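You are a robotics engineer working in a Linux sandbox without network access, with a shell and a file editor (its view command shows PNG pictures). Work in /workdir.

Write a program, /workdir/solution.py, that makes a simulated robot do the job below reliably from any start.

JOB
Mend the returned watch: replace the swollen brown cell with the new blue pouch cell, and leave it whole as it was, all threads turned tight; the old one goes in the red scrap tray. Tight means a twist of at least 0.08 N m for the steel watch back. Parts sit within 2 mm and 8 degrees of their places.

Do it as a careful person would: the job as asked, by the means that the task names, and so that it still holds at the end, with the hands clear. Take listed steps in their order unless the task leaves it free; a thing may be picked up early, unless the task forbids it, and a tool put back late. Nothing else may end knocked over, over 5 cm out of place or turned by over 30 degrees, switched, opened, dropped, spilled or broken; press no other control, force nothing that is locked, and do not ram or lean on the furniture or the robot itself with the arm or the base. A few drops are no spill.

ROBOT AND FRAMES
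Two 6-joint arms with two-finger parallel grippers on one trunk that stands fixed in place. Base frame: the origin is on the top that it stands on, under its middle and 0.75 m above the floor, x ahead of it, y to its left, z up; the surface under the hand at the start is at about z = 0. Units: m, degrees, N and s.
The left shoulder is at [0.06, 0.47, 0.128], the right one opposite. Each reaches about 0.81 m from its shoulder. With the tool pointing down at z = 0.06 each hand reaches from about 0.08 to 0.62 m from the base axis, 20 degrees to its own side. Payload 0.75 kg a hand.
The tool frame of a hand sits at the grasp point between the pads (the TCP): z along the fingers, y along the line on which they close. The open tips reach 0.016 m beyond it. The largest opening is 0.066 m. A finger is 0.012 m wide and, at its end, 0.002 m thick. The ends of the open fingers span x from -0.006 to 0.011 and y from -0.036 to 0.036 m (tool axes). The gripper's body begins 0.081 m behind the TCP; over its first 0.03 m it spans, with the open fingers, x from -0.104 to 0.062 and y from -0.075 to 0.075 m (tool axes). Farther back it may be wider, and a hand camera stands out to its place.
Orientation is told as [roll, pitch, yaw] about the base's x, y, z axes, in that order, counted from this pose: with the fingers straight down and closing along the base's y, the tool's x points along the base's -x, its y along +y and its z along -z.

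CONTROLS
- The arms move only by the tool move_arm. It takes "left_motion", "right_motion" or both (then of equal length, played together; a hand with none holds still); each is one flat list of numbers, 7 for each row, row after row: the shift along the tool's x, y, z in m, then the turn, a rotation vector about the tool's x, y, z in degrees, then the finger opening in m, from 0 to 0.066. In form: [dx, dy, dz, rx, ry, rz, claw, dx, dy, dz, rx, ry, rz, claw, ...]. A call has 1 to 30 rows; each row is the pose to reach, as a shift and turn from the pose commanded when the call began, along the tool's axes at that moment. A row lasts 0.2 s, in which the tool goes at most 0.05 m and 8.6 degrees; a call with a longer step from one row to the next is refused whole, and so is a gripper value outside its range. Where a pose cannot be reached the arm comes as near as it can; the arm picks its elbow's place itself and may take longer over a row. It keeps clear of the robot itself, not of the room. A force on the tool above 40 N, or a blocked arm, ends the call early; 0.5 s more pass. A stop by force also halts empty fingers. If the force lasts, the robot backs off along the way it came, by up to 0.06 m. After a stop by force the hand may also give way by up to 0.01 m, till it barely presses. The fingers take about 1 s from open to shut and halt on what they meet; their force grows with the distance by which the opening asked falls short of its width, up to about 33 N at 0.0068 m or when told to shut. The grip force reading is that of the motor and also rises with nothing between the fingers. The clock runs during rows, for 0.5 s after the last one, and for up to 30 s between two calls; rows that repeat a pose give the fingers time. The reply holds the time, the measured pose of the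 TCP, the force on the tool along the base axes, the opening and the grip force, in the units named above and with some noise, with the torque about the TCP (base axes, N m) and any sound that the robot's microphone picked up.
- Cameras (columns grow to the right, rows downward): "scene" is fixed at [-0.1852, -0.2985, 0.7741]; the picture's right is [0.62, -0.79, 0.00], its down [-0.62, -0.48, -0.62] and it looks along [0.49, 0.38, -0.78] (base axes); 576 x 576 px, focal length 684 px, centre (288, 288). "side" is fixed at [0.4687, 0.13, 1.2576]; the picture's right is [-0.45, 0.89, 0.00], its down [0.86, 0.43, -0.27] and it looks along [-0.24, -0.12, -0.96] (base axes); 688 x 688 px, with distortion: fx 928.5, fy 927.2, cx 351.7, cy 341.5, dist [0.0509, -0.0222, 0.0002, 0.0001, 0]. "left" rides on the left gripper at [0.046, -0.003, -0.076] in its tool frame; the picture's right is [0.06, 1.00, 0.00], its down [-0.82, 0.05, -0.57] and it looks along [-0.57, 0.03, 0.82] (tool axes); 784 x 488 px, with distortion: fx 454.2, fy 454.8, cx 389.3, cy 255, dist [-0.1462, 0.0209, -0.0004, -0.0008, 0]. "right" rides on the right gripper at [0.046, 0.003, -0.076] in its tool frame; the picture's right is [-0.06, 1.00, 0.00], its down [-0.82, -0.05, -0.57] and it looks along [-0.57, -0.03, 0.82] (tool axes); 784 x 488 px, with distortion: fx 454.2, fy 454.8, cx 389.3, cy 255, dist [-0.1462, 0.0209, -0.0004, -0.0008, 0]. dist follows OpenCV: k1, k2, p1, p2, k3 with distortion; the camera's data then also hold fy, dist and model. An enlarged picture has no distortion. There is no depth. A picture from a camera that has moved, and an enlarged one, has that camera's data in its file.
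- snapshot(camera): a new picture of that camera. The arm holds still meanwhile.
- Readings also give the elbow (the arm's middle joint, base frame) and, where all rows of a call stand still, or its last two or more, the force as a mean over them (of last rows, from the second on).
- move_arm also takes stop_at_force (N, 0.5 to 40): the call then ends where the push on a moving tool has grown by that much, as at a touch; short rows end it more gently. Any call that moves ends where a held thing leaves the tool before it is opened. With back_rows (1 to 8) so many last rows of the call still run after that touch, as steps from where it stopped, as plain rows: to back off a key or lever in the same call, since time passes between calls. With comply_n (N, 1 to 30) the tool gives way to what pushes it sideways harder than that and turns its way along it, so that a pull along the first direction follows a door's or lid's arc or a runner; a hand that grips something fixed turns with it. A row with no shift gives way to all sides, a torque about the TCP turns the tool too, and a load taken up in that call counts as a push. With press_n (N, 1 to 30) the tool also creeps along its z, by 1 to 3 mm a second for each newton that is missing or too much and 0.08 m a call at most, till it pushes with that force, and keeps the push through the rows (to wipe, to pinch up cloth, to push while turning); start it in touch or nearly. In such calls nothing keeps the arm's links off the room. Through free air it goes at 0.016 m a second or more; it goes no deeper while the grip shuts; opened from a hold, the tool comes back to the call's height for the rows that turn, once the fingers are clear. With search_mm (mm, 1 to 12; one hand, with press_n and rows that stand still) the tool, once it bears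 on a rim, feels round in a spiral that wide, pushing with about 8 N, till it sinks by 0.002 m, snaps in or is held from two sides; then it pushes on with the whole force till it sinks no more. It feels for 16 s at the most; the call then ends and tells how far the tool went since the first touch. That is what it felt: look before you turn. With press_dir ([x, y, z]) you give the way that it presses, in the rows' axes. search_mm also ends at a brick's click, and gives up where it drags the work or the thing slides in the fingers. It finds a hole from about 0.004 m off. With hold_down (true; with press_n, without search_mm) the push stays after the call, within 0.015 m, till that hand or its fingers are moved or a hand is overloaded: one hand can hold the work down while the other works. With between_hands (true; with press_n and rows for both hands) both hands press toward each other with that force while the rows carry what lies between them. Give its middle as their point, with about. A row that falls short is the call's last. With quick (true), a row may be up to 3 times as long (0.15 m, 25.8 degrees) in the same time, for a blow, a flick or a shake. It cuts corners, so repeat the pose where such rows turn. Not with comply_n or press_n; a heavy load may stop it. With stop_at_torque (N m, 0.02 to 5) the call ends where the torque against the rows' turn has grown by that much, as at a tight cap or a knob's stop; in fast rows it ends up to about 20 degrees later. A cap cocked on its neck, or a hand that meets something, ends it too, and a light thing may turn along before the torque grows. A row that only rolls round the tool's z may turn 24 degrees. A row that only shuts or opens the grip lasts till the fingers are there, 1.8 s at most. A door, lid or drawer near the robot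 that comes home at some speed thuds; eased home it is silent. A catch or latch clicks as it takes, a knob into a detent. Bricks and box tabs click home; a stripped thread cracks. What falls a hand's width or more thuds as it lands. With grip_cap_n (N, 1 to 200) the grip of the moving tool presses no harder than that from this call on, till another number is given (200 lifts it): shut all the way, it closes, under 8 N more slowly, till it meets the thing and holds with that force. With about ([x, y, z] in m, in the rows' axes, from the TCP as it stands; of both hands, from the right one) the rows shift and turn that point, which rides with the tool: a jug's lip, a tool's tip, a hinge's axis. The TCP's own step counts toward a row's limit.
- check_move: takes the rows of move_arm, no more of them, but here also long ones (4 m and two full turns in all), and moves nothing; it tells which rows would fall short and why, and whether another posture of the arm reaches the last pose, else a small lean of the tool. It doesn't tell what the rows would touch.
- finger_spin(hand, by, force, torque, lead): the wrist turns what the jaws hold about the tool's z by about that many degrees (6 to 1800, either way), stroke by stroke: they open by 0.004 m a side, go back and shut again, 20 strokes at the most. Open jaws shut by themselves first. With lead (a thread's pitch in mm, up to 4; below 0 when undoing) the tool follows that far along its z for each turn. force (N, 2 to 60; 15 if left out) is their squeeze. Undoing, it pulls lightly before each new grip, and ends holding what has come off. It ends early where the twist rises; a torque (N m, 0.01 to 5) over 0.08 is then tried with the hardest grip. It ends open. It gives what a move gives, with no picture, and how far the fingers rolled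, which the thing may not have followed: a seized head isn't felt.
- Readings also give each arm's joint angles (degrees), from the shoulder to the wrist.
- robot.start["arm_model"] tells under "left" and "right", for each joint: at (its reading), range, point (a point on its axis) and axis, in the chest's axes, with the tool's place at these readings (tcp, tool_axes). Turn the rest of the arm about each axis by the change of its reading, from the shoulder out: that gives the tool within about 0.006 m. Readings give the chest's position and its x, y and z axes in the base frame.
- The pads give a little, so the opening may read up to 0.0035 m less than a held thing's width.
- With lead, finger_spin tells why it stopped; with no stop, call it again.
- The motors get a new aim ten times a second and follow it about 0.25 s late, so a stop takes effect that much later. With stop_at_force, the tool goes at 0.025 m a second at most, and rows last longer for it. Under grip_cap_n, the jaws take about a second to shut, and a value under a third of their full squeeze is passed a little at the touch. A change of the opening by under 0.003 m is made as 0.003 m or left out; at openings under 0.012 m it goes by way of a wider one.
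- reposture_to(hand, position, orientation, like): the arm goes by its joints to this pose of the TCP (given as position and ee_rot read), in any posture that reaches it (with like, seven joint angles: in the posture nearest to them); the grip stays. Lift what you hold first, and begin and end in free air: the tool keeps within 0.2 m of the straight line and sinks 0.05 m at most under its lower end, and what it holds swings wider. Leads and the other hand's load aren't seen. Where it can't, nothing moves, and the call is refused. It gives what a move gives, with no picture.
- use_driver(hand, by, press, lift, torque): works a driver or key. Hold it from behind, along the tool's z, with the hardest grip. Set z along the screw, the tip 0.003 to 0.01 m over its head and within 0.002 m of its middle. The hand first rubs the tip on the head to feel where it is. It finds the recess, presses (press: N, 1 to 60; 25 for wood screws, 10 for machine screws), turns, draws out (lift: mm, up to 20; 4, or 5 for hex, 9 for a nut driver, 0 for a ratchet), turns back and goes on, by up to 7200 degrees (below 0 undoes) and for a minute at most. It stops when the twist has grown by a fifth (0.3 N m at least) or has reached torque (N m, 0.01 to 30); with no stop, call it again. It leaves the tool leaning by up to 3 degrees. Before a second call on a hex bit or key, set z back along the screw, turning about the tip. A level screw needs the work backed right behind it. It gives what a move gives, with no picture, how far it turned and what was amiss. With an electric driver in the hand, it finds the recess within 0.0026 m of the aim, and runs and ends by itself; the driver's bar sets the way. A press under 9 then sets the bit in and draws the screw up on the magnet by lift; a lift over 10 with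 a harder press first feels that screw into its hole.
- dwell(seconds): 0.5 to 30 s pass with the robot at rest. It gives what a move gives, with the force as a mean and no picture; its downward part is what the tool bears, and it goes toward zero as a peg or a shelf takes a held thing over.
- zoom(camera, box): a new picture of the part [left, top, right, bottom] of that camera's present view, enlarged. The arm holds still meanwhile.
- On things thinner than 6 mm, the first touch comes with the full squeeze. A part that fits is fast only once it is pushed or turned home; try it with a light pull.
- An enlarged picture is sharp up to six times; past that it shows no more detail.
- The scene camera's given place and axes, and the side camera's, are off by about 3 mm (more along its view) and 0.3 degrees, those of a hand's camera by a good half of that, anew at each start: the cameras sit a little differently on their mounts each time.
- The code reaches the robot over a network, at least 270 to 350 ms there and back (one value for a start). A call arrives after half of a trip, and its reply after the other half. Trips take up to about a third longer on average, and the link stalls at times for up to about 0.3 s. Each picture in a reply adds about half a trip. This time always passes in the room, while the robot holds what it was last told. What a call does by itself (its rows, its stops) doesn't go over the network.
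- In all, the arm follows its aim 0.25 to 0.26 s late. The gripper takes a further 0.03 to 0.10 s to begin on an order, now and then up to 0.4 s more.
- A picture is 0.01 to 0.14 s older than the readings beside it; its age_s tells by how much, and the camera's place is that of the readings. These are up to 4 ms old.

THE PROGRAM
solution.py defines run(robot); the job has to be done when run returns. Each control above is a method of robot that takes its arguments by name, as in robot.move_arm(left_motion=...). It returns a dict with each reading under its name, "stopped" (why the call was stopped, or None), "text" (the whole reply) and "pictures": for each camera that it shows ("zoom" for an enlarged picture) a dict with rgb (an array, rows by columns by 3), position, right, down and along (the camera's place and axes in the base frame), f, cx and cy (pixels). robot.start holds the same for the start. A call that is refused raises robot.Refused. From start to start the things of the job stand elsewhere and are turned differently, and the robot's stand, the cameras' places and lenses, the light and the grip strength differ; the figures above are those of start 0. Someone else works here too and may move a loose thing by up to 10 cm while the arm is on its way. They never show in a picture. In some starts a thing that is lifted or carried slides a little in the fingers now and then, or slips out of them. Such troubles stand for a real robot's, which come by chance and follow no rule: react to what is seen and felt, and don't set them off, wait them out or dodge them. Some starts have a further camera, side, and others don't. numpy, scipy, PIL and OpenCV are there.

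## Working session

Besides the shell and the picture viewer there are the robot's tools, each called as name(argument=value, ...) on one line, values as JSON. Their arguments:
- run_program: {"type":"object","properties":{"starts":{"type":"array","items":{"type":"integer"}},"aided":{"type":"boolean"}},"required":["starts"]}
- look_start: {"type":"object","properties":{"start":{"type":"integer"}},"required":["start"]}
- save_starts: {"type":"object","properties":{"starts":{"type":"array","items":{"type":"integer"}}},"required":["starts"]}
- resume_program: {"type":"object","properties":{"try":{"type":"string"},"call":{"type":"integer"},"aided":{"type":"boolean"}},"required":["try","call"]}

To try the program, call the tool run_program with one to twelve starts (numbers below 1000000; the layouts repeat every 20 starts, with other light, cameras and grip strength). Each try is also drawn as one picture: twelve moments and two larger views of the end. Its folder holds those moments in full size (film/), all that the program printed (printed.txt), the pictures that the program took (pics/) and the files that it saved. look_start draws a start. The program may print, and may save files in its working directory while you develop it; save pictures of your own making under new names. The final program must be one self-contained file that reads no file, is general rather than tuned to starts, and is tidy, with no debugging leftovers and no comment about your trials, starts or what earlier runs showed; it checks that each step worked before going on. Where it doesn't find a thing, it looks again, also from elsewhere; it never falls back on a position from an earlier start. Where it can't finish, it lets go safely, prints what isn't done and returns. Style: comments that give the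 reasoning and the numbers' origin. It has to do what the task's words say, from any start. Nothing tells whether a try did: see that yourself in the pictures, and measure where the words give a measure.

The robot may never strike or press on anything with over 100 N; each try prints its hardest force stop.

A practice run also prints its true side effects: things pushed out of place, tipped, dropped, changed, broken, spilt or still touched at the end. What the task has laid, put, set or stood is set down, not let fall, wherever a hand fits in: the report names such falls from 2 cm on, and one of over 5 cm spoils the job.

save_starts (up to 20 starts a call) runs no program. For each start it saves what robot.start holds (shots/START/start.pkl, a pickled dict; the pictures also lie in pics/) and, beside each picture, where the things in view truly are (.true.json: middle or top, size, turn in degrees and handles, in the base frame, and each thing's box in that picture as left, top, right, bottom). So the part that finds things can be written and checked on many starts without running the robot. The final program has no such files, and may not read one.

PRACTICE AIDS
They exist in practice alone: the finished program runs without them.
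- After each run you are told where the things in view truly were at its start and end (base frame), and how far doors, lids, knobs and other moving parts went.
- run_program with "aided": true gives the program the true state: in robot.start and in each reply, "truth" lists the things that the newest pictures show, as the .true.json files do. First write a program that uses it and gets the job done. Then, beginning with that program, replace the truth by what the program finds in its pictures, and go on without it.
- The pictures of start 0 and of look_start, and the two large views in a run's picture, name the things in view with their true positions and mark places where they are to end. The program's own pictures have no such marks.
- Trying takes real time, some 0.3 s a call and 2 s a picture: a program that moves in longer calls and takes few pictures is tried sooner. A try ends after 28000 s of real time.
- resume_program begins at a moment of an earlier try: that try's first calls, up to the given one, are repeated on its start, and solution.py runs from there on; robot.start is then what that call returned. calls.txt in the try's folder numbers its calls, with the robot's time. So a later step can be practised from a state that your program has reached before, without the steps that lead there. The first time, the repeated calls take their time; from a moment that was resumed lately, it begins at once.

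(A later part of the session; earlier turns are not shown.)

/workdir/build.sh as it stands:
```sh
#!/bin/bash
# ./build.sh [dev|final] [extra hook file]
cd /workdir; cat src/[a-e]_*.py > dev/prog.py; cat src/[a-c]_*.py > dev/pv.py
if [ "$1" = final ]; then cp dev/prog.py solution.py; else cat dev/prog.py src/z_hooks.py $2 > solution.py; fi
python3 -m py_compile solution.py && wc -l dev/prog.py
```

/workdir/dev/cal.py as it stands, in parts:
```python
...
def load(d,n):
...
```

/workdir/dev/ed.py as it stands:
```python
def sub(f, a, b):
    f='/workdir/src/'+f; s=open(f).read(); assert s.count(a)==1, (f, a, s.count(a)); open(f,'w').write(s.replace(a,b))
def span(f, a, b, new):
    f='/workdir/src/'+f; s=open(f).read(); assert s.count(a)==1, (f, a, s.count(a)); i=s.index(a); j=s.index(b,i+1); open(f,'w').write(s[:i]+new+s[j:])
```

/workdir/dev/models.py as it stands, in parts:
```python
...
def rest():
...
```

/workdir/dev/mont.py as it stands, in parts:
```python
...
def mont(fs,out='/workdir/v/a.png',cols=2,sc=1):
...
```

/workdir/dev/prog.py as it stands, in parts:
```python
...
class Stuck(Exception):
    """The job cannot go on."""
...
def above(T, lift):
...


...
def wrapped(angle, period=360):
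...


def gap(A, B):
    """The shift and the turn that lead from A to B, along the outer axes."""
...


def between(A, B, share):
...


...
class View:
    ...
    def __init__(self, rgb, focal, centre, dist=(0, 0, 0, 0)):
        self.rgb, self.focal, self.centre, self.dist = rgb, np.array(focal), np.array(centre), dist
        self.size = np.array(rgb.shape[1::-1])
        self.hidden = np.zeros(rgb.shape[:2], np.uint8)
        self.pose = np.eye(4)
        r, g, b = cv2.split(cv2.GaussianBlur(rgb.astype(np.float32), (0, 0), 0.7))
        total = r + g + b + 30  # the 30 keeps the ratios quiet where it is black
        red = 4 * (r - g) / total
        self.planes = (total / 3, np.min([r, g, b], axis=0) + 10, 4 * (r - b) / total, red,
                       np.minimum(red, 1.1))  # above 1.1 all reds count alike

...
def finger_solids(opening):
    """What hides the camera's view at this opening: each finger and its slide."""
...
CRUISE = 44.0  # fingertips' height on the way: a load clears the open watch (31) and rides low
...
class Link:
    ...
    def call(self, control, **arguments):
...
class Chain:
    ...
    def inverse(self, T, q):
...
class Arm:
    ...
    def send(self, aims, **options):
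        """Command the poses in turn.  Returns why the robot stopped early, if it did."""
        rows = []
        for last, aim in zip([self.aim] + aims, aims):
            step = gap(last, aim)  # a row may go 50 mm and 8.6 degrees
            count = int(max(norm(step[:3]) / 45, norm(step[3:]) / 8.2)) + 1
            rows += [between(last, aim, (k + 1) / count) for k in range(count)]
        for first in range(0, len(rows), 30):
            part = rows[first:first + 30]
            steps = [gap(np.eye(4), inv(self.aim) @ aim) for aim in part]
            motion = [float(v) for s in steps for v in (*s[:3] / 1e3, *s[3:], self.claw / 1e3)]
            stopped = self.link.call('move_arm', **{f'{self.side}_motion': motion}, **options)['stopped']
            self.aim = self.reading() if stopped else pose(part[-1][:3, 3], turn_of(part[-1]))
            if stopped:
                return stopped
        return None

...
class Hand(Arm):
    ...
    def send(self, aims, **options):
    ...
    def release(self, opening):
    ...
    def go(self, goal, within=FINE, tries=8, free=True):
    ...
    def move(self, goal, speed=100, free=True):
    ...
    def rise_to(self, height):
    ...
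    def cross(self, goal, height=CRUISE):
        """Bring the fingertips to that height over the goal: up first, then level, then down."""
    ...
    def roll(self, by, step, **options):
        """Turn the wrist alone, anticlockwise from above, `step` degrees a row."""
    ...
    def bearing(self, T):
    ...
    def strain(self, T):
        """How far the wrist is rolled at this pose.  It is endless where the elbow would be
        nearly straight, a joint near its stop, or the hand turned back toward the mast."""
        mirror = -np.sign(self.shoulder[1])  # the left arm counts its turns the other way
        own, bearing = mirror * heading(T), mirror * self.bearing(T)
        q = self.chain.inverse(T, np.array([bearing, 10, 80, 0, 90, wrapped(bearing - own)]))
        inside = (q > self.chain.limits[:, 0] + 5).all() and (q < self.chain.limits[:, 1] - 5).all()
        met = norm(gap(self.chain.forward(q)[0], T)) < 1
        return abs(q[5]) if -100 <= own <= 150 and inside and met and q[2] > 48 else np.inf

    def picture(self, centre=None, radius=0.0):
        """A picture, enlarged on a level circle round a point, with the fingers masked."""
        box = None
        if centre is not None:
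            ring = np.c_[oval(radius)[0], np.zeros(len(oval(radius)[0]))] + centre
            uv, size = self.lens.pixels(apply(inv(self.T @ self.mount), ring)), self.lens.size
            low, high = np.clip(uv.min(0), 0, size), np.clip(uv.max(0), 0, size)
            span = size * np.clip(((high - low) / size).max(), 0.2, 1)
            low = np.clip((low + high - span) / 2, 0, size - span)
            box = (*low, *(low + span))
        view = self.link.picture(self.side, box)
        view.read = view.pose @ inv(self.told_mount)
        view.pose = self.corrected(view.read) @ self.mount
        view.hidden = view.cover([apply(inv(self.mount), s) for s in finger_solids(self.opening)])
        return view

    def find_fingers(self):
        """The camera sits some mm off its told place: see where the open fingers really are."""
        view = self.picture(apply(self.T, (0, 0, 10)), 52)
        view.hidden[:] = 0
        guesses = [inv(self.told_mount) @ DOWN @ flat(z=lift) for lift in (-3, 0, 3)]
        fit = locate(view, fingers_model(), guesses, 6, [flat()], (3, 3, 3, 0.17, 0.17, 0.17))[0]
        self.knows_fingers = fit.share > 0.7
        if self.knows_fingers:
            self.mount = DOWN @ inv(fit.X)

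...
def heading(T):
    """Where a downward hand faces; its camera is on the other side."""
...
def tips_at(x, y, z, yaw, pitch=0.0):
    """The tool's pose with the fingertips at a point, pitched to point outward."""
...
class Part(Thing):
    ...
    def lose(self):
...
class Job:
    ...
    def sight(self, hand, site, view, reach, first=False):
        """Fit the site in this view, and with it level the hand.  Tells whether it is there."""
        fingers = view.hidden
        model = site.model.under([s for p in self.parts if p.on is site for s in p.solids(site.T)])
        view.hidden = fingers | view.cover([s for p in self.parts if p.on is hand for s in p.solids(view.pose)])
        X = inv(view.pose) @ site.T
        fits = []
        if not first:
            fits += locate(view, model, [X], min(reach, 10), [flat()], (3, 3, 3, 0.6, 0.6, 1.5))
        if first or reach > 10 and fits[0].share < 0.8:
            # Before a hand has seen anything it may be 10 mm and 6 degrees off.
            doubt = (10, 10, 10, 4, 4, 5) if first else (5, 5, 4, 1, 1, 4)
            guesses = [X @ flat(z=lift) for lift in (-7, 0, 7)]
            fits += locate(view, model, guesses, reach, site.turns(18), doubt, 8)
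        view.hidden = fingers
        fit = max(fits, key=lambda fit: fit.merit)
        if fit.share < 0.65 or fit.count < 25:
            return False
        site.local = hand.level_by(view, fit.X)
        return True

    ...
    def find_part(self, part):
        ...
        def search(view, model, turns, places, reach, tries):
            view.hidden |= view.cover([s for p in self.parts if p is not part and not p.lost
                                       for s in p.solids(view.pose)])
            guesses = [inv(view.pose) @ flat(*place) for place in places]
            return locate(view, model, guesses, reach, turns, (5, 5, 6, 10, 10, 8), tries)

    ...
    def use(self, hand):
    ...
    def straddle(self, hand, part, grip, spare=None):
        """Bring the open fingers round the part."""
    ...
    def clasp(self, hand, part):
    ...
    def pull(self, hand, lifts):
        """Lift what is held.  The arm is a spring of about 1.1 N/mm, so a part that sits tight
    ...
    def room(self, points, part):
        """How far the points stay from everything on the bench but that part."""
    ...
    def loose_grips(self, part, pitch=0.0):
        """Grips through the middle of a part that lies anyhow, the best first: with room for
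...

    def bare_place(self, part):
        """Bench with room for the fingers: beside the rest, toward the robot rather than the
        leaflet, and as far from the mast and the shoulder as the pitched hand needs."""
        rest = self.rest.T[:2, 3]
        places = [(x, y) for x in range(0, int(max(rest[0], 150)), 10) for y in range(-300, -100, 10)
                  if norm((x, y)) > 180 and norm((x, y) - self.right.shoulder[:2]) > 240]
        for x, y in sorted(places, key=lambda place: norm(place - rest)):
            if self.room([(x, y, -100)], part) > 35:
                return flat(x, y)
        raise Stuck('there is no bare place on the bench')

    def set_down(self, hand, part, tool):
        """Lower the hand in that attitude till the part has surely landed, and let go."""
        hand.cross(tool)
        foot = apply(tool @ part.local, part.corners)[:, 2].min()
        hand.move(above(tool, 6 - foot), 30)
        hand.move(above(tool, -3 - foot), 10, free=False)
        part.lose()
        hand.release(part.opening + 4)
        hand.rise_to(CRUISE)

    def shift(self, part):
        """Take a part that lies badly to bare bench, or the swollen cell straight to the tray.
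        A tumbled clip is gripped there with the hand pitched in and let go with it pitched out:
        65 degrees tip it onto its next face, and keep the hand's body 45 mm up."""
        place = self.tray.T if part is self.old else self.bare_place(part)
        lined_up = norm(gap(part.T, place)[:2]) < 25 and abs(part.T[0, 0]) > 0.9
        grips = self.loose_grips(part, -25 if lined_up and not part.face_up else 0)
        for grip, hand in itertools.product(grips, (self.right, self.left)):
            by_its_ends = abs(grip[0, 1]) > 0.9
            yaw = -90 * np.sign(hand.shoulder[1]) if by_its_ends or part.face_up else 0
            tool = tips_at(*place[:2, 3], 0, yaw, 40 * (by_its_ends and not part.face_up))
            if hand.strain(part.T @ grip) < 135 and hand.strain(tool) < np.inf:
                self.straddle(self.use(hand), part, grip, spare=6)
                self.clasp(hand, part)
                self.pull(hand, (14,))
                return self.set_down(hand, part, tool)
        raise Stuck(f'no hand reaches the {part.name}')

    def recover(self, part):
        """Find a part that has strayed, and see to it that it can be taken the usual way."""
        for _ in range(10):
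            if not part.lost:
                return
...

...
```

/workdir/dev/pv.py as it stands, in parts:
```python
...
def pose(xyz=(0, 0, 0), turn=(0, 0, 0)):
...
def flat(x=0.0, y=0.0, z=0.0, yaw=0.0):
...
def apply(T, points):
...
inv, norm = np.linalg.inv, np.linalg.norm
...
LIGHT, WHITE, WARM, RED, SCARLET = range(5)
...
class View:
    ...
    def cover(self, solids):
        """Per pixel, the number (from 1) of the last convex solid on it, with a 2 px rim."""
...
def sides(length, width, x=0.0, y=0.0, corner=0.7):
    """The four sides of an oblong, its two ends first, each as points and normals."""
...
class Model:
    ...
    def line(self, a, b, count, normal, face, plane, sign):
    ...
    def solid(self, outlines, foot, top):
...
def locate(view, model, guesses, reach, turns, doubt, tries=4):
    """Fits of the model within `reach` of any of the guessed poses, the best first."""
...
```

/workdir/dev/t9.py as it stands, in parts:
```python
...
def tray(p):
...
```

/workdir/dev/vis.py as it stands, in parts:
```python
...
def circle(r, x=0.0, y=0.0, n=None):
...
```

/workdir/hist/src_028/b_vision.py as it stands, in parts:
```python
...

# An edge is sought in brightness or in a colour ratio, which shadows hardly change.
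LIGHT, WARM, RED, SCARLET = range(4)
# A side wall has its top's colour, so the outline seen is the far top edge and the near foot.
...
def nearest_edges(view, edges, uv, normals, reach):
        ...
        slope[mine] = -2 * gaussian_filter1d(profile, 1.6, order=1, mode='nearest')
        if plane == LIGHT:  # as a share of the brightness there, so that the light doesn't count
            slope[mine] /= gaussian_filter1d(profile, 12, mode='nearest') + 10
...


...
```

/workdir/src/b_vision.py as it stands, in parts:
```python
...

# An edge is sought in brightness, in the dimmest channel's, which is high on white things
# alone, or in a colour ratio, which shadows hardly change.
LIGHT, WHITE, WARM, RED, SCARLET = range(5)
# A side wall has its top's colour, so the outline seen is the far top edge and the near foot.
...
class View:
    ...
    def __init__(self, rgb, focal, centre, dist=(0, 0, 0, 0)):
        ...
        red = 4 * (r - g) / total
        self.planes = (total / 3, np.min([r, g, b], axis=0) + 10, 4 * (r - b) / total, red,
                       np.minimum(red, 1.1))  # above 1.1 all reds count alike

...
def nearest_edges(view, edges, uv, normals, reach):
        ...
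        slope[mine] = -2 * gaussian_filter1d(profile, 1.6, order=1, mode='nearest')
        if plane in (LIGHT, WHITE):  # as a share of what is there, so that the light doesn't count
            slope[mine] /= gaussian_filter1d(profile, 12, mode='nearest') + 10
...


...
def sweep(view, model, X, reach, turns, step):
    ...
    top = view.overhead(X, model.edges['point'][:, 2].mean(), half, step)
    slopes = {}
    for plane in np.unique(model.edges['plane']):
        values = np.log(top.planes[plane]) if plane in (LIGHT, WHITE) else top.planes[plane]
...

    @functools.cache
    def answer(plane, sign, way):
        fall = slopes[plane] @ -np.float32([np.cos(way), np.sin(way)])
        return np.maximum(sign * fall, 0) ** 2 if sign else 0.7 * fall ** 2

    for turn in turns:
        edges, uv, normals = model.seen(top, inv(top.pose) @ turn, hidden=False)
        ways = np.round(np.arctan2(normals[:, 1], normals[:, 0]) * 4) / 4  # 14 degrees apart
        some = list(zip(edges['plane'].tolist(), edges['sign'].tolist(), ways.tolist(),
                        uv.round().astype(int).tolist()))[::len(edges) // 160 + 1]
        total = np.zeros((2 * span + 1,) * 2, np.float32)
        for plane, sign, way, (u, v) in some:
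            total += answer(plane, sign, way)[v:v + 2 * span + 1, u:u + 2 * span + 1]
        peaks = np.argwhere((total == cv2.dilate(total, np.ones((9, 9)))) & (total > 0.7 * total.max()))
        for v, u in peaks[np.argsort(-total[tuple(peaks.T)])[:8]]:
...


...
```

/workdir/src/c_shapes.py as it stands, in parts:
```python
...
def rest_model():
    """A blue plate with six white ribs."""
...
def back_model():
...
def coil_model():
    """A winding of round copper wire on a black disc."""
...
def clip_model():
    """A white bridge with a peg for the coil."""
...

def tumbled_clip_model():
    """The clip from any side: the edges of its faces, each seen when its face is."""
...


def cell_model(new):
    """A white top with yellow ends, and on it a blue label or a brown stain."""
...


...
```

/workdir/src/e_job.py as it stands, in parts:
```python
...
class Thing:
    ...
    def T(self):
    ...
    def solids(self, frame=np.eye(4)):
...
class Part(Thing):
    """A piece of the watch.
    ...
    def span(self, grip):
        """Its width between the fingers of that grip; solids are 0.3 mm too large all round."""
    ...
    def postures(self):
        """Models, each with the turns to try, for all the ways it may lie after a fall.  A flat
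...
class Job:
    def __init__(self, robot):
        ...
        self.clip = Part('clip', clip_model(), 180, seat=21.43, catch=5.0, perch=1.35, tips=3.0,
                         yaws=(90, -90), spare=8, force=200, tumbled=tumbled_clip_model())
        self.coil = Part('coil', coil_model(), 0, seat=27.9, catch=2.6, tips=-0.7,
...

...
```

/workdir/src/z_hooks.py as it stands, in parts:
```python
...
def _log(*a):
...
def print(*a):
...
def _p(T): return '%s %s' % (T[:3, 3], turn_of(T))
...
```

View /workdir/v/a.png

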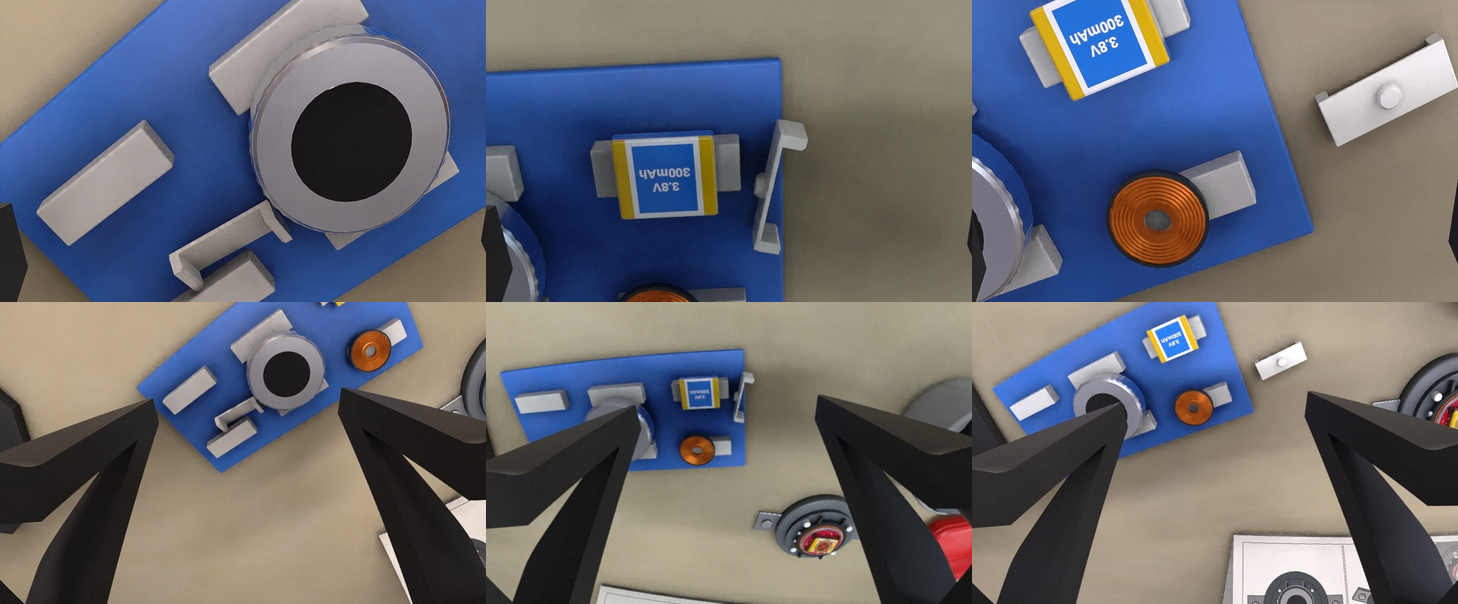

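```bash
cd /workdir; cat > dev/p1.py <<'E'
from ed import *
span('c_shapes.py','def tumbled_clip_model():','def cell_model(new):','''class TumbledClip(Model):
    """The clip from any side.  Each edge is seen when one of its faces is: as a change of
    colour where it is part of the outline, else as one of brightness."""

    def __init__(self):
        super().__init__()
        self.solid(sides(30.1, 11.5, corner=0), 5.1, 6.42)
        for x in 13.82, -13.82:
            self.solid(sides(2.4, 11.5, x, corner=0), 0, 6.42)
        half = [(15.34, 0, 6.42), (15.34, 0, 0), (12.3, 0, 0), (12.3, 0, 5.1)]
        profile, side = np.vstack([half, np.multiply(half[::-1], (-1, 1, 1))]), np.array([0, 6.06, 0])
        for a, b in zip(profile, np.roll(profile, -1, axis=0)):
            run, face = (b - a) / norm(b - a), np.cross(b - a, side) / norm(b - a)
            for s in side, -side:
                for seen_from in s, face:
                    self.line(a + s, b + s, int(norm(b - a)), face + s, seen_from, LIGHT, 0)
            for corner, outward in (a, -run), (b, run):
                if corner[2] != 5.1:  # the inner corners lie in shadow
                    self.line(corner - side, corner + side, 12, face + 6.06 * outward, face, LIGHT, 0)

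    def seen(self, view, X, hidden=True):
        edges, uv, normals = super().seen(view, X, hidden)
        covered = view.cover([apply(X, solid) for solid in self.solids])
        column, row = (uv + 4 * normals).round().astype(int).T
        edges['plane'][covered[row, column] == 0] = WARM
        return edges, uv, normals


''')
sub('e_job.py','tumbled=tumbled_clip_model()','tumbled=TumbledClip()')
E
python3 dev/p1.py; ./build.sh; cat > dev/r2.py <<'E'
from cal import *
import time
from multiprocessing import Pool
cv2.setNumThreads(1)
clip=Part('clip', clip_model(), 180, seat=21.43, catch=5.0, perch=1.35, tips=3.0,yaws=(90, -90), spare=8, force=200, tumbled=TumbledClip())
M={'coil':coil_model(),'back':back_model(),'swollen cell':cell_model(False),'new cell':cell_model(True)}
def one(a):
    d,n,place=a; v=load('runs/029_start%d'%d,n); th=v.p['things']
    v.hidden|=v.cover([apply(inv(v.pose)@th[k],s) for k in M for s in M[k].solids]+[apply(inv(v.pose)@th['parts rest'],s) for s in rest_model().solids[1:]])
    out='%d %d '%(d,n); best=None
    for model,turns in clip.postures():
        t0=time.time(); f=locate(v,model,[inv(v.pose)@flat(*place)],12,turns,(5,5,6,10,10,8),16)[0]; T=v.pose@f.X
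        out+=' | %.0fs %.2f %d %.2f %s %s'%(time.time()-t0,f.share,f.count,f.weakest,(T@clip.middle)[:3,3].round(),Rotation.from_matrix(T[:3,:3]).as_euler('xyz',degrees=True).round())
    im=v.rgb.copy(); e,uv,_=model.seen(v,f.X)
    for u,p in zip(uv,e['plane']): cv2.circle(im,tuple(u.round().astype(int)),1,(0,255,0) if p==WARM else (255,0,255),-1)
    c=uv.mean(0).astype(int); im=np.pad(im,((150,150),(150,150),(0,0)))[c[1]:c[1]+300,c[0]:c[0]+300]
    return out,im
if __name__=='__main__':
    cases=[]
    for d in 400,407,412,403:
        for m in re.finditer(r'blob pic(\d+) \[\s*(\S+)\s+(\S+)\s*\]',open('runs/029_start%d/log.txt'%d).read()):
            if int(m.group(1))<=36: cases.append((d,int(m.group(1)),(float(m.group(2)),float(m.group(3)),2)))
    for d,px in (400,(370,400)),(407,(470,300)),(412,(670,150)):
        v=load('runs/029_start%d'%d,48); r=v.pose[:3,:3]@np.r_[(np.array(px)-v.centre)/v.focal,1]; p=v.pose[:3,3]+r*(8-v.pose[2,3])/r[2]
        cases.append((d,48,(p[0],p[1],5)))
    with Pool(6) as P: res=P.map(one,cases)
    for o,_ in res: print(o)
    from mont import mont
    mont([im for _,im in res],cols=6,sc=0.8)
E
nproc; python3 dev/r2.py
```

```text
1509 dev/prog.py
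2multiprocessing.pool.RemoteTraceback: 
"""
Traceback (most recent call last):
  File "/workdir/dev/r2.py", line 12, in one
    t0=time.time(); f=locate(v,model,[inv(v.pose)@flat(*place)],12,turns,(5,5,6,10,10,8),16)[0]; T=v.pose@f.X
                      ~~~~~~^^^^^^^^^^^^^^^^^^^^^^^^^^^^^^^^^^^^^^^^^^^^^^^^^^^^^^^^^^^^^^^^
  File "/workdir/dev/prog.py", line 348, in locate
    scored = [hit for X in guesses for hit in sweep(view, model, X, reach, turns, grain / scale)]
                                              ~~~~~^^^^^^^^^^^^^^^^^^^^^^^^^^^^^^^^^^^^^^^^^^^^^
  File "/workdir/dev/prog.py", line 335, in sweep
    total += answer(plane, sign, way)[v:v + 2 * span + 1, u:u + 2 * span + 1]
             ~~~~~~^^^^^^^^^^^^^^^^^^
  File "/workdir/dev/prog.py", line 325, in answer
    fall = slopes[plane] @ -np.float32([np.cos(way), np.sin(way)])
           ~~~~~~^^^^^^^
KeyError: 2
"""

The above exception was the direct cause of the following exception:

Traceback (most recent call last):
  File "/workdir/dev/r2.py", line 26, in <module>
    with Pool(6) as P: res=P.map(one,cases)
                           ~~~~~^^^^^^^^^^^
KeyError: 2
```

View /workdir/v/a.png

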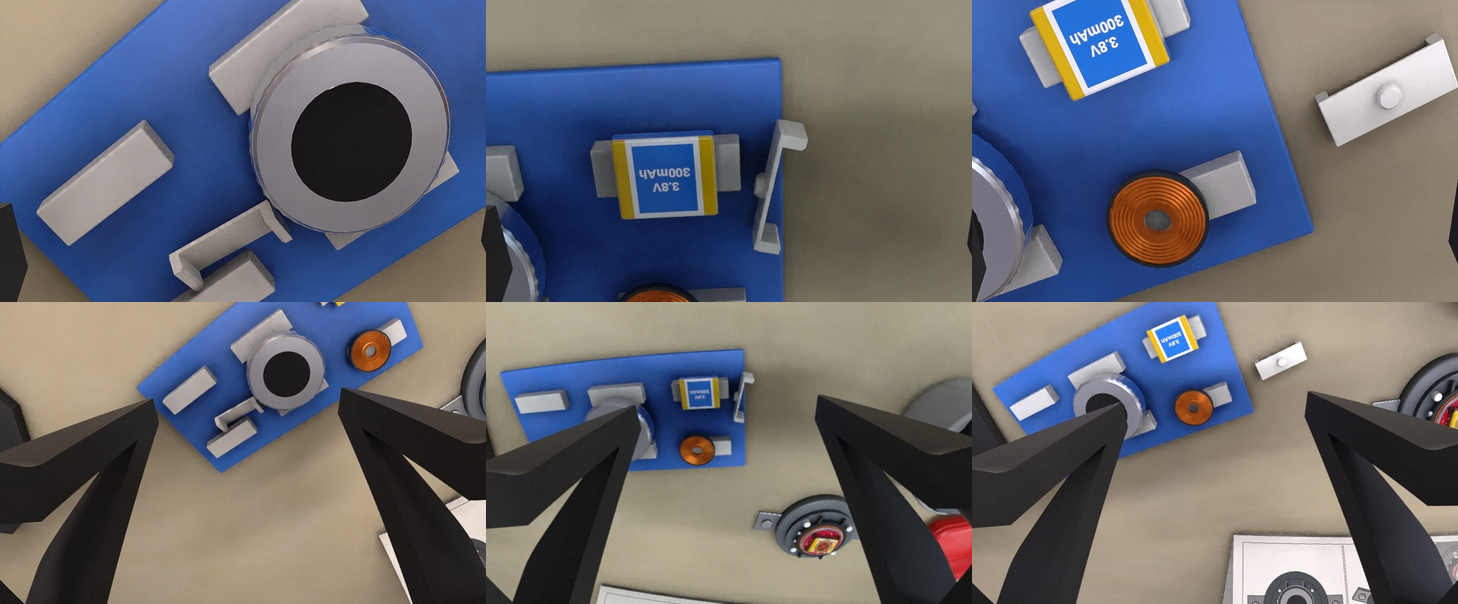

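```bash
cd /workdir; cat > dev/p1.py <<'E'
from ed import *
span('b_vision.py','    slopes = {}\n','    for turn in turns:','''
    @functools.cache
    def slopes(plane):
        values = np.log(top.planes[plane]) if plane == LIGHT else top.planes[plane]
        slope = np.dstack([cv2.Sobel(values, cv2.CV_32F, *order) for order in ((1, 0), (0, 1))]) / 8
        slope *= (top.hidden == 0)[..., None] / (norm(slope, axis=2, keepdims=True) + 0.04)
        return np.pad(slope, ((span, span), (span, span), (0, 0)))

    @functools.cache
    def answer(plane, sign, way):
        fall = slopes(plane) @ -np.float32([np.cos(way), np.sin(way)])
        return np.maximum(sign * fall, 0) ** 2 if sign else 0.7 * fall ** 2

''')
sub('b_vision.py',"if plane in (LIGHT, WHITE):","if plane == LIGHT:")
sub('b_vision.py','''# An edge is sought in brightness, in the dimmest channel's, which is high on white things
# alone, or in a colour ratio, which shadows hardly change.
LIGHT, WHITE, WARM, RED, SCARLET = range(5)''','''# An edge is sought in brightness or in a colour ratio, which shadows hardly change.
LIGHT, WARM, RED, SCARLET = range(4)''')
sub('b_vision.py','''        self.planes = (total / 3, np.min([r, g, b], axis=0) + 10, 4 * (r - b) / total, red,
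                       np.minimum(red, 1.1))  # above 1.1 all reds count alike''','''        scarlet = np.minimum(red, 1.1)  # above 1.1 all reds count alike
        self.planes = total / 3, 4 * (r - b) / total, red, scarlet''')
E
python3 dev/p1.py; grep -n WHITE src/*; ./build.sh; sed -i 's/Pool(6)/Pool(2)/' dev/r2.py; time python3 dev/r2.py
```

```text
1509 dev/prog.py
400 30  | 0s 0.94 96 0.70 [ 132. -208.    3.] [ 0.  0. -1.] | 1s 0.71 175 0.00 [ 135. -208.    8.] [178.  25.  -2.]
400 31  | 0s 0.98 100 0.90 [ 132. -211.    3.] [ 1.  1. -1.] | 1s 0.70 173 0.00 [ 132. -211.    9.] [-178.   -9.   -1.]
400 33  | 0s 0.74 75 0.00 [ 141. -219.    1.] [ 3. -4.  0.] | 1s 0.86 214 0.00 [ 141. -219.    4.] [179. -17.   2.]
400 34  | 0s 0.79 81 0.00 [ 142. -223.    1.] [  0. -12.  -0.] | 1s 0.92 153 0.00 [ 141. -223.    4.] [-179.   -8.   -0.]
400 36  | 0s 0.76 78 0.00 [ 138. -203.    3.] [  6. -19.   0.] | 1s 0.94 232 0.00 [ 138. -203.    4.] [178. -18.   0.]
407 30  | 0s 0.91 93 0.55 [ 109. -223.    3.] [2. 1. 0.] | 1s 0.77 192 0.00 [ 109. -223.    5.] [-179.    1.    0.]
407 31  | 0s 1.00 102 1.00 [ 108. -220.    4.] [ 1. -1. -0.] | 1s 0.67 165 0.00 [ 106. -220.   10.] [179. -17.  -0.]
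407 33  | 0s 0.75 76 0.00 [ 107. -241.   -0.] [-0.  5. -1.] | 1s 0.95 236 0.83 [ 104. -240.    5.] [180.   0.   0.]
407 34  | 0s 0.79 81 0.00 [ 102. -239.    1.] [-1. 18. -1.] | 1s 0.94 220 0.00 [ 104. -239.    6.] [177.  -0.  -0.]
407 36  | 0s 0.75 77 0.00 [ 105. -221.   -1.] [-0.  3. -1.] | 1s 0.93 231 0.83 [ 105. -221.    6.] [-179.    1.   -1.]
412 30  | 0s 0.91 93 0.55 [ 143. -150.    4.] [-1.  1. -1.] | 1s 0.83 187 0.00 [ 143. -146.   -5.] [23. -1. -1.]
412 31  | 0s 0.93 95 0.65 [ 144. -149.    4.] [ 0.  0. -0.] | 1s 0.70 163 0.00 [ 141. -149.   10.] [177.  -0.  -0.]
412 33  | 0s 0.75 76 0.00 [ 154. -164.    5.] [-6. -2. -2.] | 1s 0.98 242 0.92 [ 153. -162.    7.] [179.  -1.  -2.]
412 34  | 0s 0.80 82 0.00 [ 157. -162.    1.] [  1. -22.  -1.] | 1s 0.87 216 0.00 [ 155. -162.    3.] [-177.   -9.   -1.]
412 36  | 0s 0.74 75 0.00 [ 153. -148.    6.] [-4. -1. -2.] | 1s 0.97 240 0.92 [ 153. -146.    7.] [178.  -3.  -2.]
403 30  | 0s 0.95 97 0.75 [  70. -226.    4.] [ 1.  1. -1.] | 1s 0.85 212 0.00 [  69. -226.    5.] [-179.    1.   -1.]
403 31  | 0s 0.97 99 0.85 [  73. -232.   -0.] [ 2.  1. -0.] | 1s 0.74 183 0.00 [  73. -232.    1.] [-179.  -11.   -0.]
403 33  | 0s 0.44 45 0.00 [  68. -240.    5.] [ 28. -23.  11.] | 1s 0.61 136 0.00 [  69. -248.    7.] [-87.  -0.   9.]
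403 34  | 0s 0.41 42 0.00 [  68. -256.    5.] [-24.  23.   8.] | 1s 0.88 153 0.08 [  69. -252.    3.] [-89.   1.   8.]
400 48  | 0s 0.69 70 0.25 [ 215. -244.    8.] [ 29. -20.  94.] | 1s 0.78 154 0.27 [ 218. -245.   10.] [-153.    0.   85.]
407 48  | 0s 0.52 45 0.00 [   5. -190.    9.] [-25.  -2.  12.] | 1s 0.96 215 0.77 [   5. -183.   10.] [89. -1. -4.]
412 48  | 0s 0.94 92 0.70 [  73. -144.    3.] [  1.  -0. 109.] | 1s 0.76 161 0.00 [  74. -143.    6.] [-39.   2. 108.]
real	0m15.210s
user	0m27.040s
sys	0m0.142s
```

View /workdir/v/a.png

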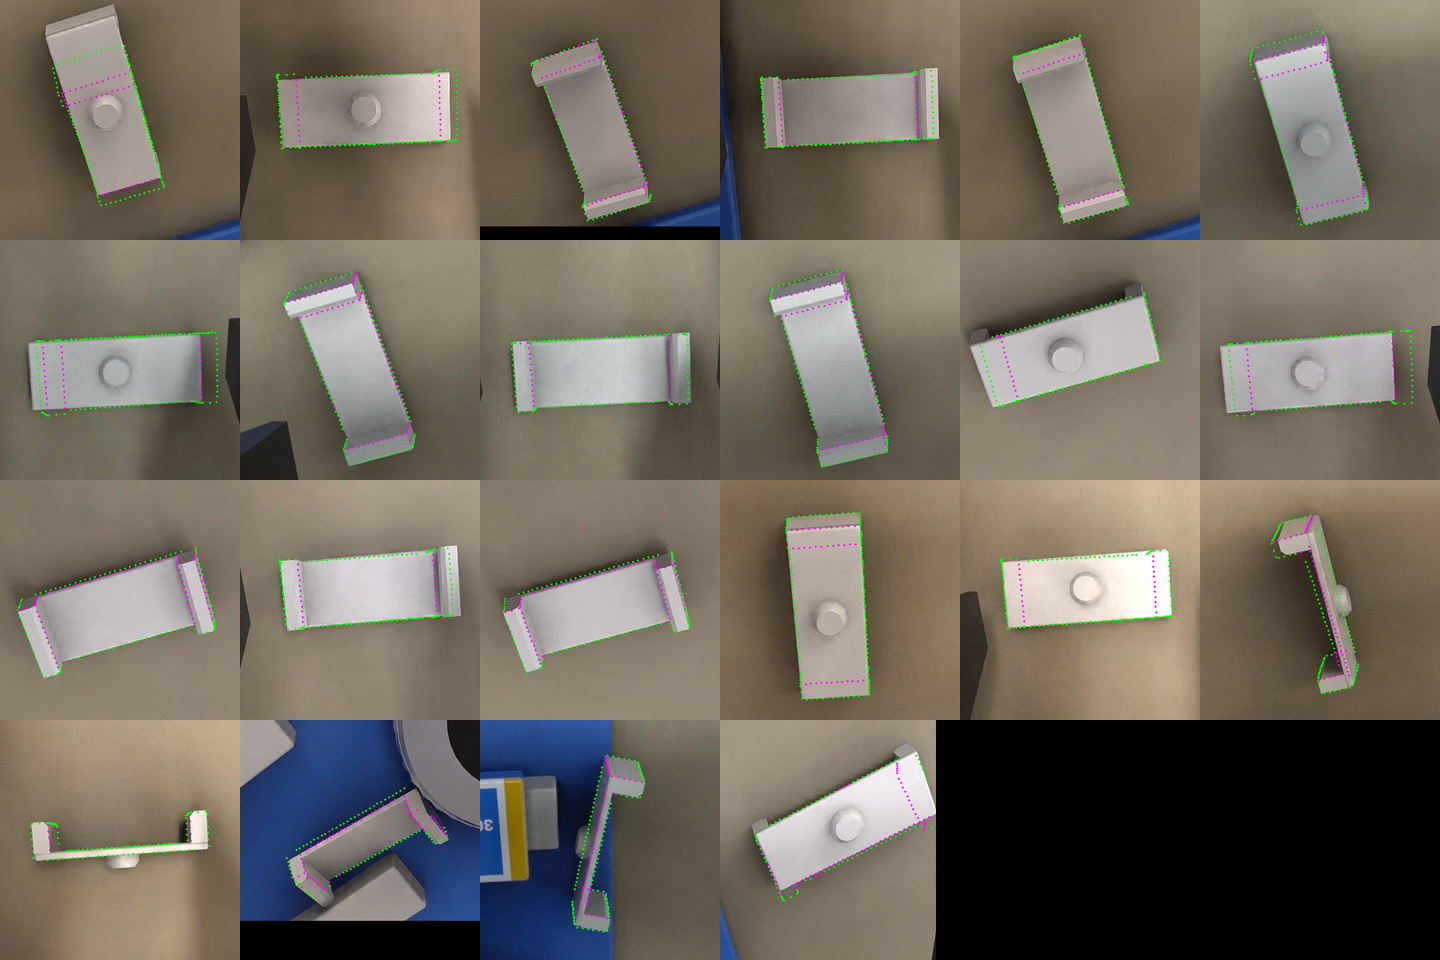

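```bash
cd /workdir; cat > dev/r3.py <<'E'
from r2 import *
import prog, inspect
src=inspect.getsource(TumbledClip)
def build(inner,under,foot,outer=15.34,half=6.06):
    s=src.replace('12.3',str(inner)).replace('5.1',str(under)).replace('(15.34, 0, 0)','(15.34, 0, %g)'%foot).replace('(%s, 0, 0)'%inner,'(%s, 0, %g)'%(inner,foot)).replace('15.34',str(outer)).replace('6.06',str(half))
    ns=dict(vars(prog)); exec(s,ns); return ns['TumbledClip']()
cases=[(400,33,141,-219,180,2),(400,34,141,-223,180,0),(400,36,138,-203,180,0),(407,33,104,-240,180,0),(407,34,104,-239,180,0),(407,36,105,-221,180,-1),(412,33,153,-162,180,-2),(412,34,155,-162,180,-1),(412,36,153,-146,180,-2),(403,33,69,-248,-90,9),(403,34,69,-252,-90,8),(407,48,5,-183,90,-4)]
V=[load('runs/029_start%d'%c[0],c[1]) for c in cases]
def ev(p):
    m=build(*p); o=[]
    for v,(d,n,x,y,r,yaw) in zip(V,cases):
        turns=[clip.middle@flat(yaw=yaw)@pose(turn=(r,0,0))@inv(clip.middle)]
        f=locate(v,m,[inv(v.pose)@flat(x,y,z) for z in (-2,2,6)],5,turns,(5,5,6,10,10,8),4)[0]; T=v.pose@f.X
        o.append((f.share,Rotation.from_matrix(T[:3,:3]).as_euler('xyz',degrees=True)[1],(T@clip.middle)[2,3]))
    o=np.array(o); return '%s mean %.3f %s slope %s z %s'%(p,o[:,0].mean(),o[:,0],o[:,1].round(),o[:,2].round())
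if __name__=='__main__':
    ps=eval(sys.argv[1])
    with Pool(2) as P:
        for r in P.map(ev,ps): print(r)
E
python3 dev/r3.py "[(i,u,f) for i in (12.3,12.8,13.2) for u in (5.1,5.5) for f in (0,0.5)]"
```

```text
(12.3, 5.1, 0) mean 0.910 [0.87 0.92 0.85 0.95 0.95 0.96 0.98 0.93 0.97 0.71 0.88 0.96] slope [-5. -7.  3.  0. -1.  1.  0.  3. -3. -1.  1. -1.] z [ 5.  4.  6.  5.  8.  7.  6.  7.  8.  6.  3. 10.]
(12.3, 5.1, 0.5) mean 0.899 [0.88 0.91 0.88 0.95 0.92 0.95 0.97 0.89 0.93 0.75 0.86 0.88] slope [ -6.  -7.  -5.   1.  -9.   1.  -2. -11.  -3.  -0.   1.  -1.] z [ 4.  5.  6.  6.  5.  6.  7.  4.  8.  7.  3. 10.]
(12.3, 5.5, 0) mean 0.875 [0.83 0.84 0.85 0.95 0.95 0.97 0.99 0.95 0.98 0.72 0.52 0.96] slope [-1.  1.  4.  0. -1.  1.  0. -7.  0. -2.  1. -1.] z [ 5.  8.  6.  6.  8.  8.  6.  7.  6.  5.  3. 10.]
(12.3, 5.5, 0.5) mean 0.910 [0.86 1.   0.88 0.95 0.95 0.98 0.99 0.9  0.96 0.75 0.81 0.88] slope [-5.  0. -4.  1. -1.  2.  0. -9. -3. -0.  1. -1.] z [ 5.  7.  6.  7.  9.  7.  7.  4.  8.  7.  3. 10.]
(12.8, 5.1, 0) mean 0.859 [0.82 0.89 0.87 0.91 0.76 0.88 0.9  0.85 0.88 0.71 0.91 0.92] slope [-4.  2. -5.  3.  0. -0.  0. -0. -3. -0.  6. -0.] z [ 5.  8.  6.  5. 11.  7.  3.  7.  4.  6. 13.  8.]
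(12.8, 5.1, 0.5) mean 0.859 [0.83 0.93 0.84 0.9  0.75 0.92 0.88 0.9  0.89 0.74 0.89 0.84] slope [-2.  1. -4.  2. -0.  4. -4. 10. -3. -0.  2. -0.] z [ 6.  9.  8.  4. 12.  7.  5.  6.  5.  7.  3.  7.]
(12.8, 5.5, 0) mean 0.861 [0.82 0.91 0.86 0.9  0.76 0.86 0.9  0.84 0.9  0.83 0.81 0.94] slope [ -4.   2.  -5.   3.   0.   5.  -4. -16.  -3.   0.   6.   1.] z [ 5.  8.  7.  6. 11.  7.  5.  9.  5.  4. 13. 11.]
(12.8, 5.5, 0.5) mean 0.865 [0.84 0.89 0.8  0.93 0.75 0.91 0.88 0.91 0.89 0.8  0.93 0.84] slope [-2.  1. -2.  3. -0.  4. -3. 10. -3.  1. -9. -0.] z [ 7.  9.  7.  6. 12.  7.  5.  6.  5.  4. 13.  7.]
(13.2, 5.1, 0) mean 0.862 [0.89 1.   0.9  0.85 0.81 0.89 0.86 0.86 0.85 0.61 0.92 0.9 ] slope [-1.  0. -1. -1.  0. -1.  1. -1.  1.  2.  6. -0.] z [ 6.  7.  6.  7.  8.  7.  1.  7.  1. -3. 11.  5.]
(13.2, 5.1, 0.5) mean 0.845 [0.88 1.   0.9  0.9  0.73 0.89 0.86 0.88 0.85 0.72 0.68 0.85] slope [ 0.  0.  0.  4. 16.  0.  1.  7. -3. -0.  6. -0.] z [7. 7. 7. 4. 6. 7. 2. 5. 2. 6. 9. 5.]
(13.2, 5.5, 0) mean 0.840 [0.88 1.   0.9  0.85 0.82 0.88 0.87 0.86 0.86 0.55 0.71 0.9 ] slope [-0.  0. -0. -1. -1. -0.  3. -1.  1. -5.  0. -0.] z [ 6.  7.  6.  7. 11.  7.  2.  8.  1. 11.  2.  5.]
(13.2, 5.5, 0.5) mean 0.865 [0.88 1.   0.9  0.9  0.8  0.87 0.87 0.88 0.86 0.72 0.85 0.85] slope [ 0.  0.  0.  5. -0.  6.  3.  7.  1. -0.  1. -0.] z [ 7.  7.  7.  5.  8.  7.  3.  5.  1.  7. 11.  5.]
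```

```bash
cd /workdir; grep -h TEXT runs/029_*/log.txt runs/028_*/log.txt | sed -E 's/^ *[0-9.]+ +TEXT //; s/[0-9.]+/N/g' | sort | uniq -c | sort -rn | cut -c1-230 | head -30; grep -h -m3 "joints allow" runs/028_start300/calls.txt runs/028_start300/*.txt | head -3; cat dev/ed.py
```

```text
     17 heard: pop
     12 stopped in row N (right hand): the torque grew by the amount asked; the commanded pose is now the measured one
     12 heard: snap
      3 right hand out of reach, approached as far as the arm can: row N (row N: the arm would meet the robot's body; short by N m and N degrees)
      2 right hand out of reach, approached as far as the arm can: row N (row N: the arm can't take that pose from this posture; short by N m and N degrees)
      1 stopped in row N (right hand): the held thing left the tool; the commanded pose is now the measured one
def sub(f, a, b):
    f='/workdir/src/'+f; s=open(f).read(); assert s.count(a)==1, (f, a, s.count(a)); open(f,'w').write(s.replace(a,b))
def span(f, a, b, new):
    f='/workdir/src/'+f; s=open(f).read(); assert s.count(a)==1, (f, a, s.count(a)); i=s.index(a); j=s.index(b,i+1); open(f,'w').write(s[:i]+new+s[j:])
```

```bash
cd /workdir; cat > dev/p1.py <<'E'
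from ed import *
sub('d_arm.py','''            stopped = self.link.call('move_arm', **{f'{self.side}_motion': motion}, **options)['stopped']
''','''            reply = self.link.call('move_arm', **{f'{self.side}_motion': motion}, **options)
            stopped = reply['stopped'] or ('out of reach' if 'out of reach' in reply['text'] else None)
''')
sub('d_arm.py','''It is endless where the elbow would be
        nearly straight, a joint near its stop,''','''It is endless where the elbow would be
        nearly straight or shut, a joint near its stop,''')
sub('d_arm.py','and met and q[2] > 48 else','and met and 48 < q[2] < 162 else')
span('e_job.py','    def bare_place(self, part):','    def recover(self, part):','''    def bare_place(self, part):
        """Bench between the mast and the right arm's base, with room for the fingers and, on
        the robot's side of it, for the hand's body when that is pitched low."""
        for x, y in itertools.product(range(80, -41, -10), (-230, -210, -250, -190)):
            if self.room([(x, y, -100)], part) > 35 and self.room([(x - 110, y, -100)], part) > 80:
                return flat(x, y)
        raise Stuck('there is no bare place on the bench')

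    def set_down(self, hand, part, tool):
        """Lower the hand in that attitude till the part stops it, and let go."""
        hand.cross(tool)
        foot = apply(tool @ part.local, part.corners)[:, 2].min()
        for lift in range(12, -13, -3):
            hand.move(above(tool, lift - foot), 30 if lift == 12 else 10, free=lift > 6)
            if lift < 6 and hand.T[2, 3] > tool[2, 3] + lift - foot + 2.5:
                break
        part.lose()
        hand.release(part.opening + 4)
        hand.rise_to(CRUISE)

    def shift(self, part):
        """Take a part that lies badly to bare bench, or the swollen cell straight to the tray.
        A tumbled clip is gripped there with the hand pitched in and let go with it pitched out.
        It needs 73 degrees to come onto its next face; 78 leave the hand's body 20 mm up."""
        place = self.tray.T if part is self.old else self.bare_place(part)
        tumbled = part.tumbled and not part.face_up
        lined_up = tumbled and norm(gap(part.T, place)[:2]) < 25 and abs(part.T[1, 0]) > 0.9
        for grip, hand in itertools.product(self.loose_grips(part, -28 if lined_up else 0), (self.right, self.left)):
            if lined_up and abs(heading(part.T @ grip)) > 30:
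                continue
            tipping = tumbled and abs(grip[0, 1]) > 0.9  # held by its ends
            tool = tips_at(*place[:2, 3], 0, 0 if tipping else -90 * np.sign(hand.shoulder[1]), 50 if tipping else 0)
            if hand.strain(part.T @ grip) < 135 and hand.strain(tool) < np.inf:
                self.straddle(self.use(hand), part, grip, spare=6)
                self.clasp(hand, part)
                self.pull(hand, (14,))
                return self.set_down(hand, part, tool)
        raise Stuck(f'no hand reaches the {part.name}')

''')
sub('e_job.py','''            view.hidden |= view.cover([s for p in self.parts if p is not part and not p.lost
                                       for s in p.solids(view.pose)])
''','''            others = [s for p in self.parts if p is not part and not p.lost for s in p.solids(view.pose)]
            ribs = self.rest.solids(view.pose)[1:] if model is part.tumbled else []  # they look like it
            view.hidden = view.fingers | view.cover(others + ribs)
''')
sub('e_job.py','''        fingers = view.hidden
        model = site''','''        model = site''')
sub('e_job.py','view.hidden = fingers | view.cover([s for p in self.parts if p.on is hand','view.hidden = view.fingers | view.cover([s for p in self.parts if p.on is hand')
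sub('e_job.py','        view.hidden = fingers\n','        view.hidden = view.fingers\n')
sub('d_arm.py','''        view.hidden = view.cover([apply(inv(self.mount), s) for s in finger_solids(self.opening)])
''','''        view.fingers = view.cover([apply(inv(self.mount), s) for s in finger_solids(self.opening)])
        view.hidden = view.fingers
''')
sub('d_arm.py','        view.hidden[:] = 0\n','        view.hidden = 0 * view.fingers\n')
sub('b_vision.py','        self.hidden = np.zeros(rgb.shape[:2], np.uint8)\n','        self.hidden = self.fingers = np.zeros(rgb.shape[:2], np.uint8)  # pixels not to be used\n')
E
python3 dev/p1.py; cat > dev/x_drop.py <<'E'

# artificial slips
_PLAN = {}
def _plan(job):
    if not _PLAN:
        r = job.link.robot.start
        rng = np.random.default_rng(int(abs(sum(r['left_position']) + 3 * sum(r['right_position'])) * 1e5) + int(r['pictures']['scene']['rgb'][::7, ::7].sum()))
        _PLAN.update(rng=rng, n=int(rng.choice(_WHICH)), k=0)
    return _PLAN
_WHICH = [3]   # 1 back, 2 coil, 3 clip, 4 old, 5 new, 6 clip, 7 coil, 8 back
_lower = Job.lower
def _drop(self, hand, part, site, spot):
    p = _plan(self); p['k'] += 1
    if p['k'] == p['n']:
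        rng = p['rng']; a, b = hand.T, site.T @ spot @ inv(part.local)
        T = between(a, b, rng.uniform(*_SHARE)); hand.cross(T)
        _log('DROP', part.name, _p(part.T))
        w = hand.claw; hand.held = None; hand.claw = part.width + 6; hand.send([hand.aim]); hand.claw = 0; hand.held = part; hand.send([hand.aim])
    return _lower(self, hand, part, site, spot)
_SHARE = (0.55, 1.0)
Job.lower = _drop
E
cat > dev/x_short.py <<'E'
_steps = Job.steps
Job.steps = lambda self: _steps(self)[:5]
E
cat dev/x_drop.py dev/x_short.py > dev/x_tmp.py; ./build.sh dev dev/x_tmp.py
python3 - <<'E'
import sys; sys.path.insert(0,'dev')
from prog import *
import pickle
class R: pass
r=R(); r.start=pickle.load(open('shots/0/start.pkl','rb'))
j=Job(r); h=j.right
for x in (80,40,0,-40):
  for y in (-250,-230,-190):
    o=[]
    for yaw,p in (0,-28),(0,50),(90,0):
        T=tips_at(x,y,3,yaw,p); b=h.bearing(T)
        q=h.chain.inverse(T,np.array([b,10,80,0,90,wrapped(b-yaw)])); o.append('%s %s'%(q.round(),round(h.strain(T)) if h.strain(T)<999 else 'inf'))
    print(x,y,*o)
E
```

```text
1511 dev/prog.py
80 -250 [ 61.   1. 140.  29.  57.  40.] 40 [123.  12. 140. -44.  68. 155.] 155 [ 85.  -9. 144.  -0.  44.  -5.] 5
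80 -230 [ 63.   4. 137.  30.  57.  42.] 42 [121.  14. 136. -45.  69. 153.] 153 [ 85.  -5. 140.  -0.  45.  -5.] 5
80 -190 [ 66.   9. 129.  30.  58.  46.] 46 [117.  18. 129. -47.  70. 149.] 149 [ 86.   1. 132.  -0.  46.  -4.] 4
40 -250 [ 69.  -1. 144.  33.  53.  45.] 45 [130.  15. 135. -38.  72. 156.] 156 [ 95.  -9. 144.  -0.  44.   5.] 5
40 -230 [ 71.   1. 140.  33.  54.  47.] 47 [127.  17. 131. -40.  73. 154.] 154 [ 95.  -5. 140.  -0.  45.   5.] 5
40 -190 [ 73.   7. 132.  33.  55.  50.] 50 [123.  20. 124. -42.  74. 150.] 150 [ 94.   1. 132.  -0.  46.   4.] 4
0 -250 [ 79.  -3. 146.  37.  50.  51.] 51 [135.  18. 129. -34.  76. 157.] 157 [105.  -7. 143.   0.  44.  15.] 15
0 -230 [ 80.  -0. 142.  37.  50.  52.] 52 [133.  20. 126. -35.  77. 155.] 155 [104.  -4. 139.   0.  45.  14.] 14
0 -190 [ 81.   6. 134.  37.  51.  55.] 55 [129.  23. 119. -38.  78. 150.] 150 [102.   2. 131.   0.  47.  12.] 12
-40 -250 [ 89.  -4. 147.  41.  46.  57.] 57 [140.  21. 122. -30.  80. 157.] 157 [114.  -5. 140.   0.  45.  24.] 24
-40 -230 [ 89.  -1. 143.  41.  46.  58.] 58 [138.  23. 119. -31.  81. 155.] 155 [112.  -2. 137.   0.  45.  22.] 22
-40 -190 [ 89.   5. 135.  39.  48.  60.] 60 [133.  26. 112. -34.  82. 151.] 151 [109.   4. 129.   0.  47.  19.] 19
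```

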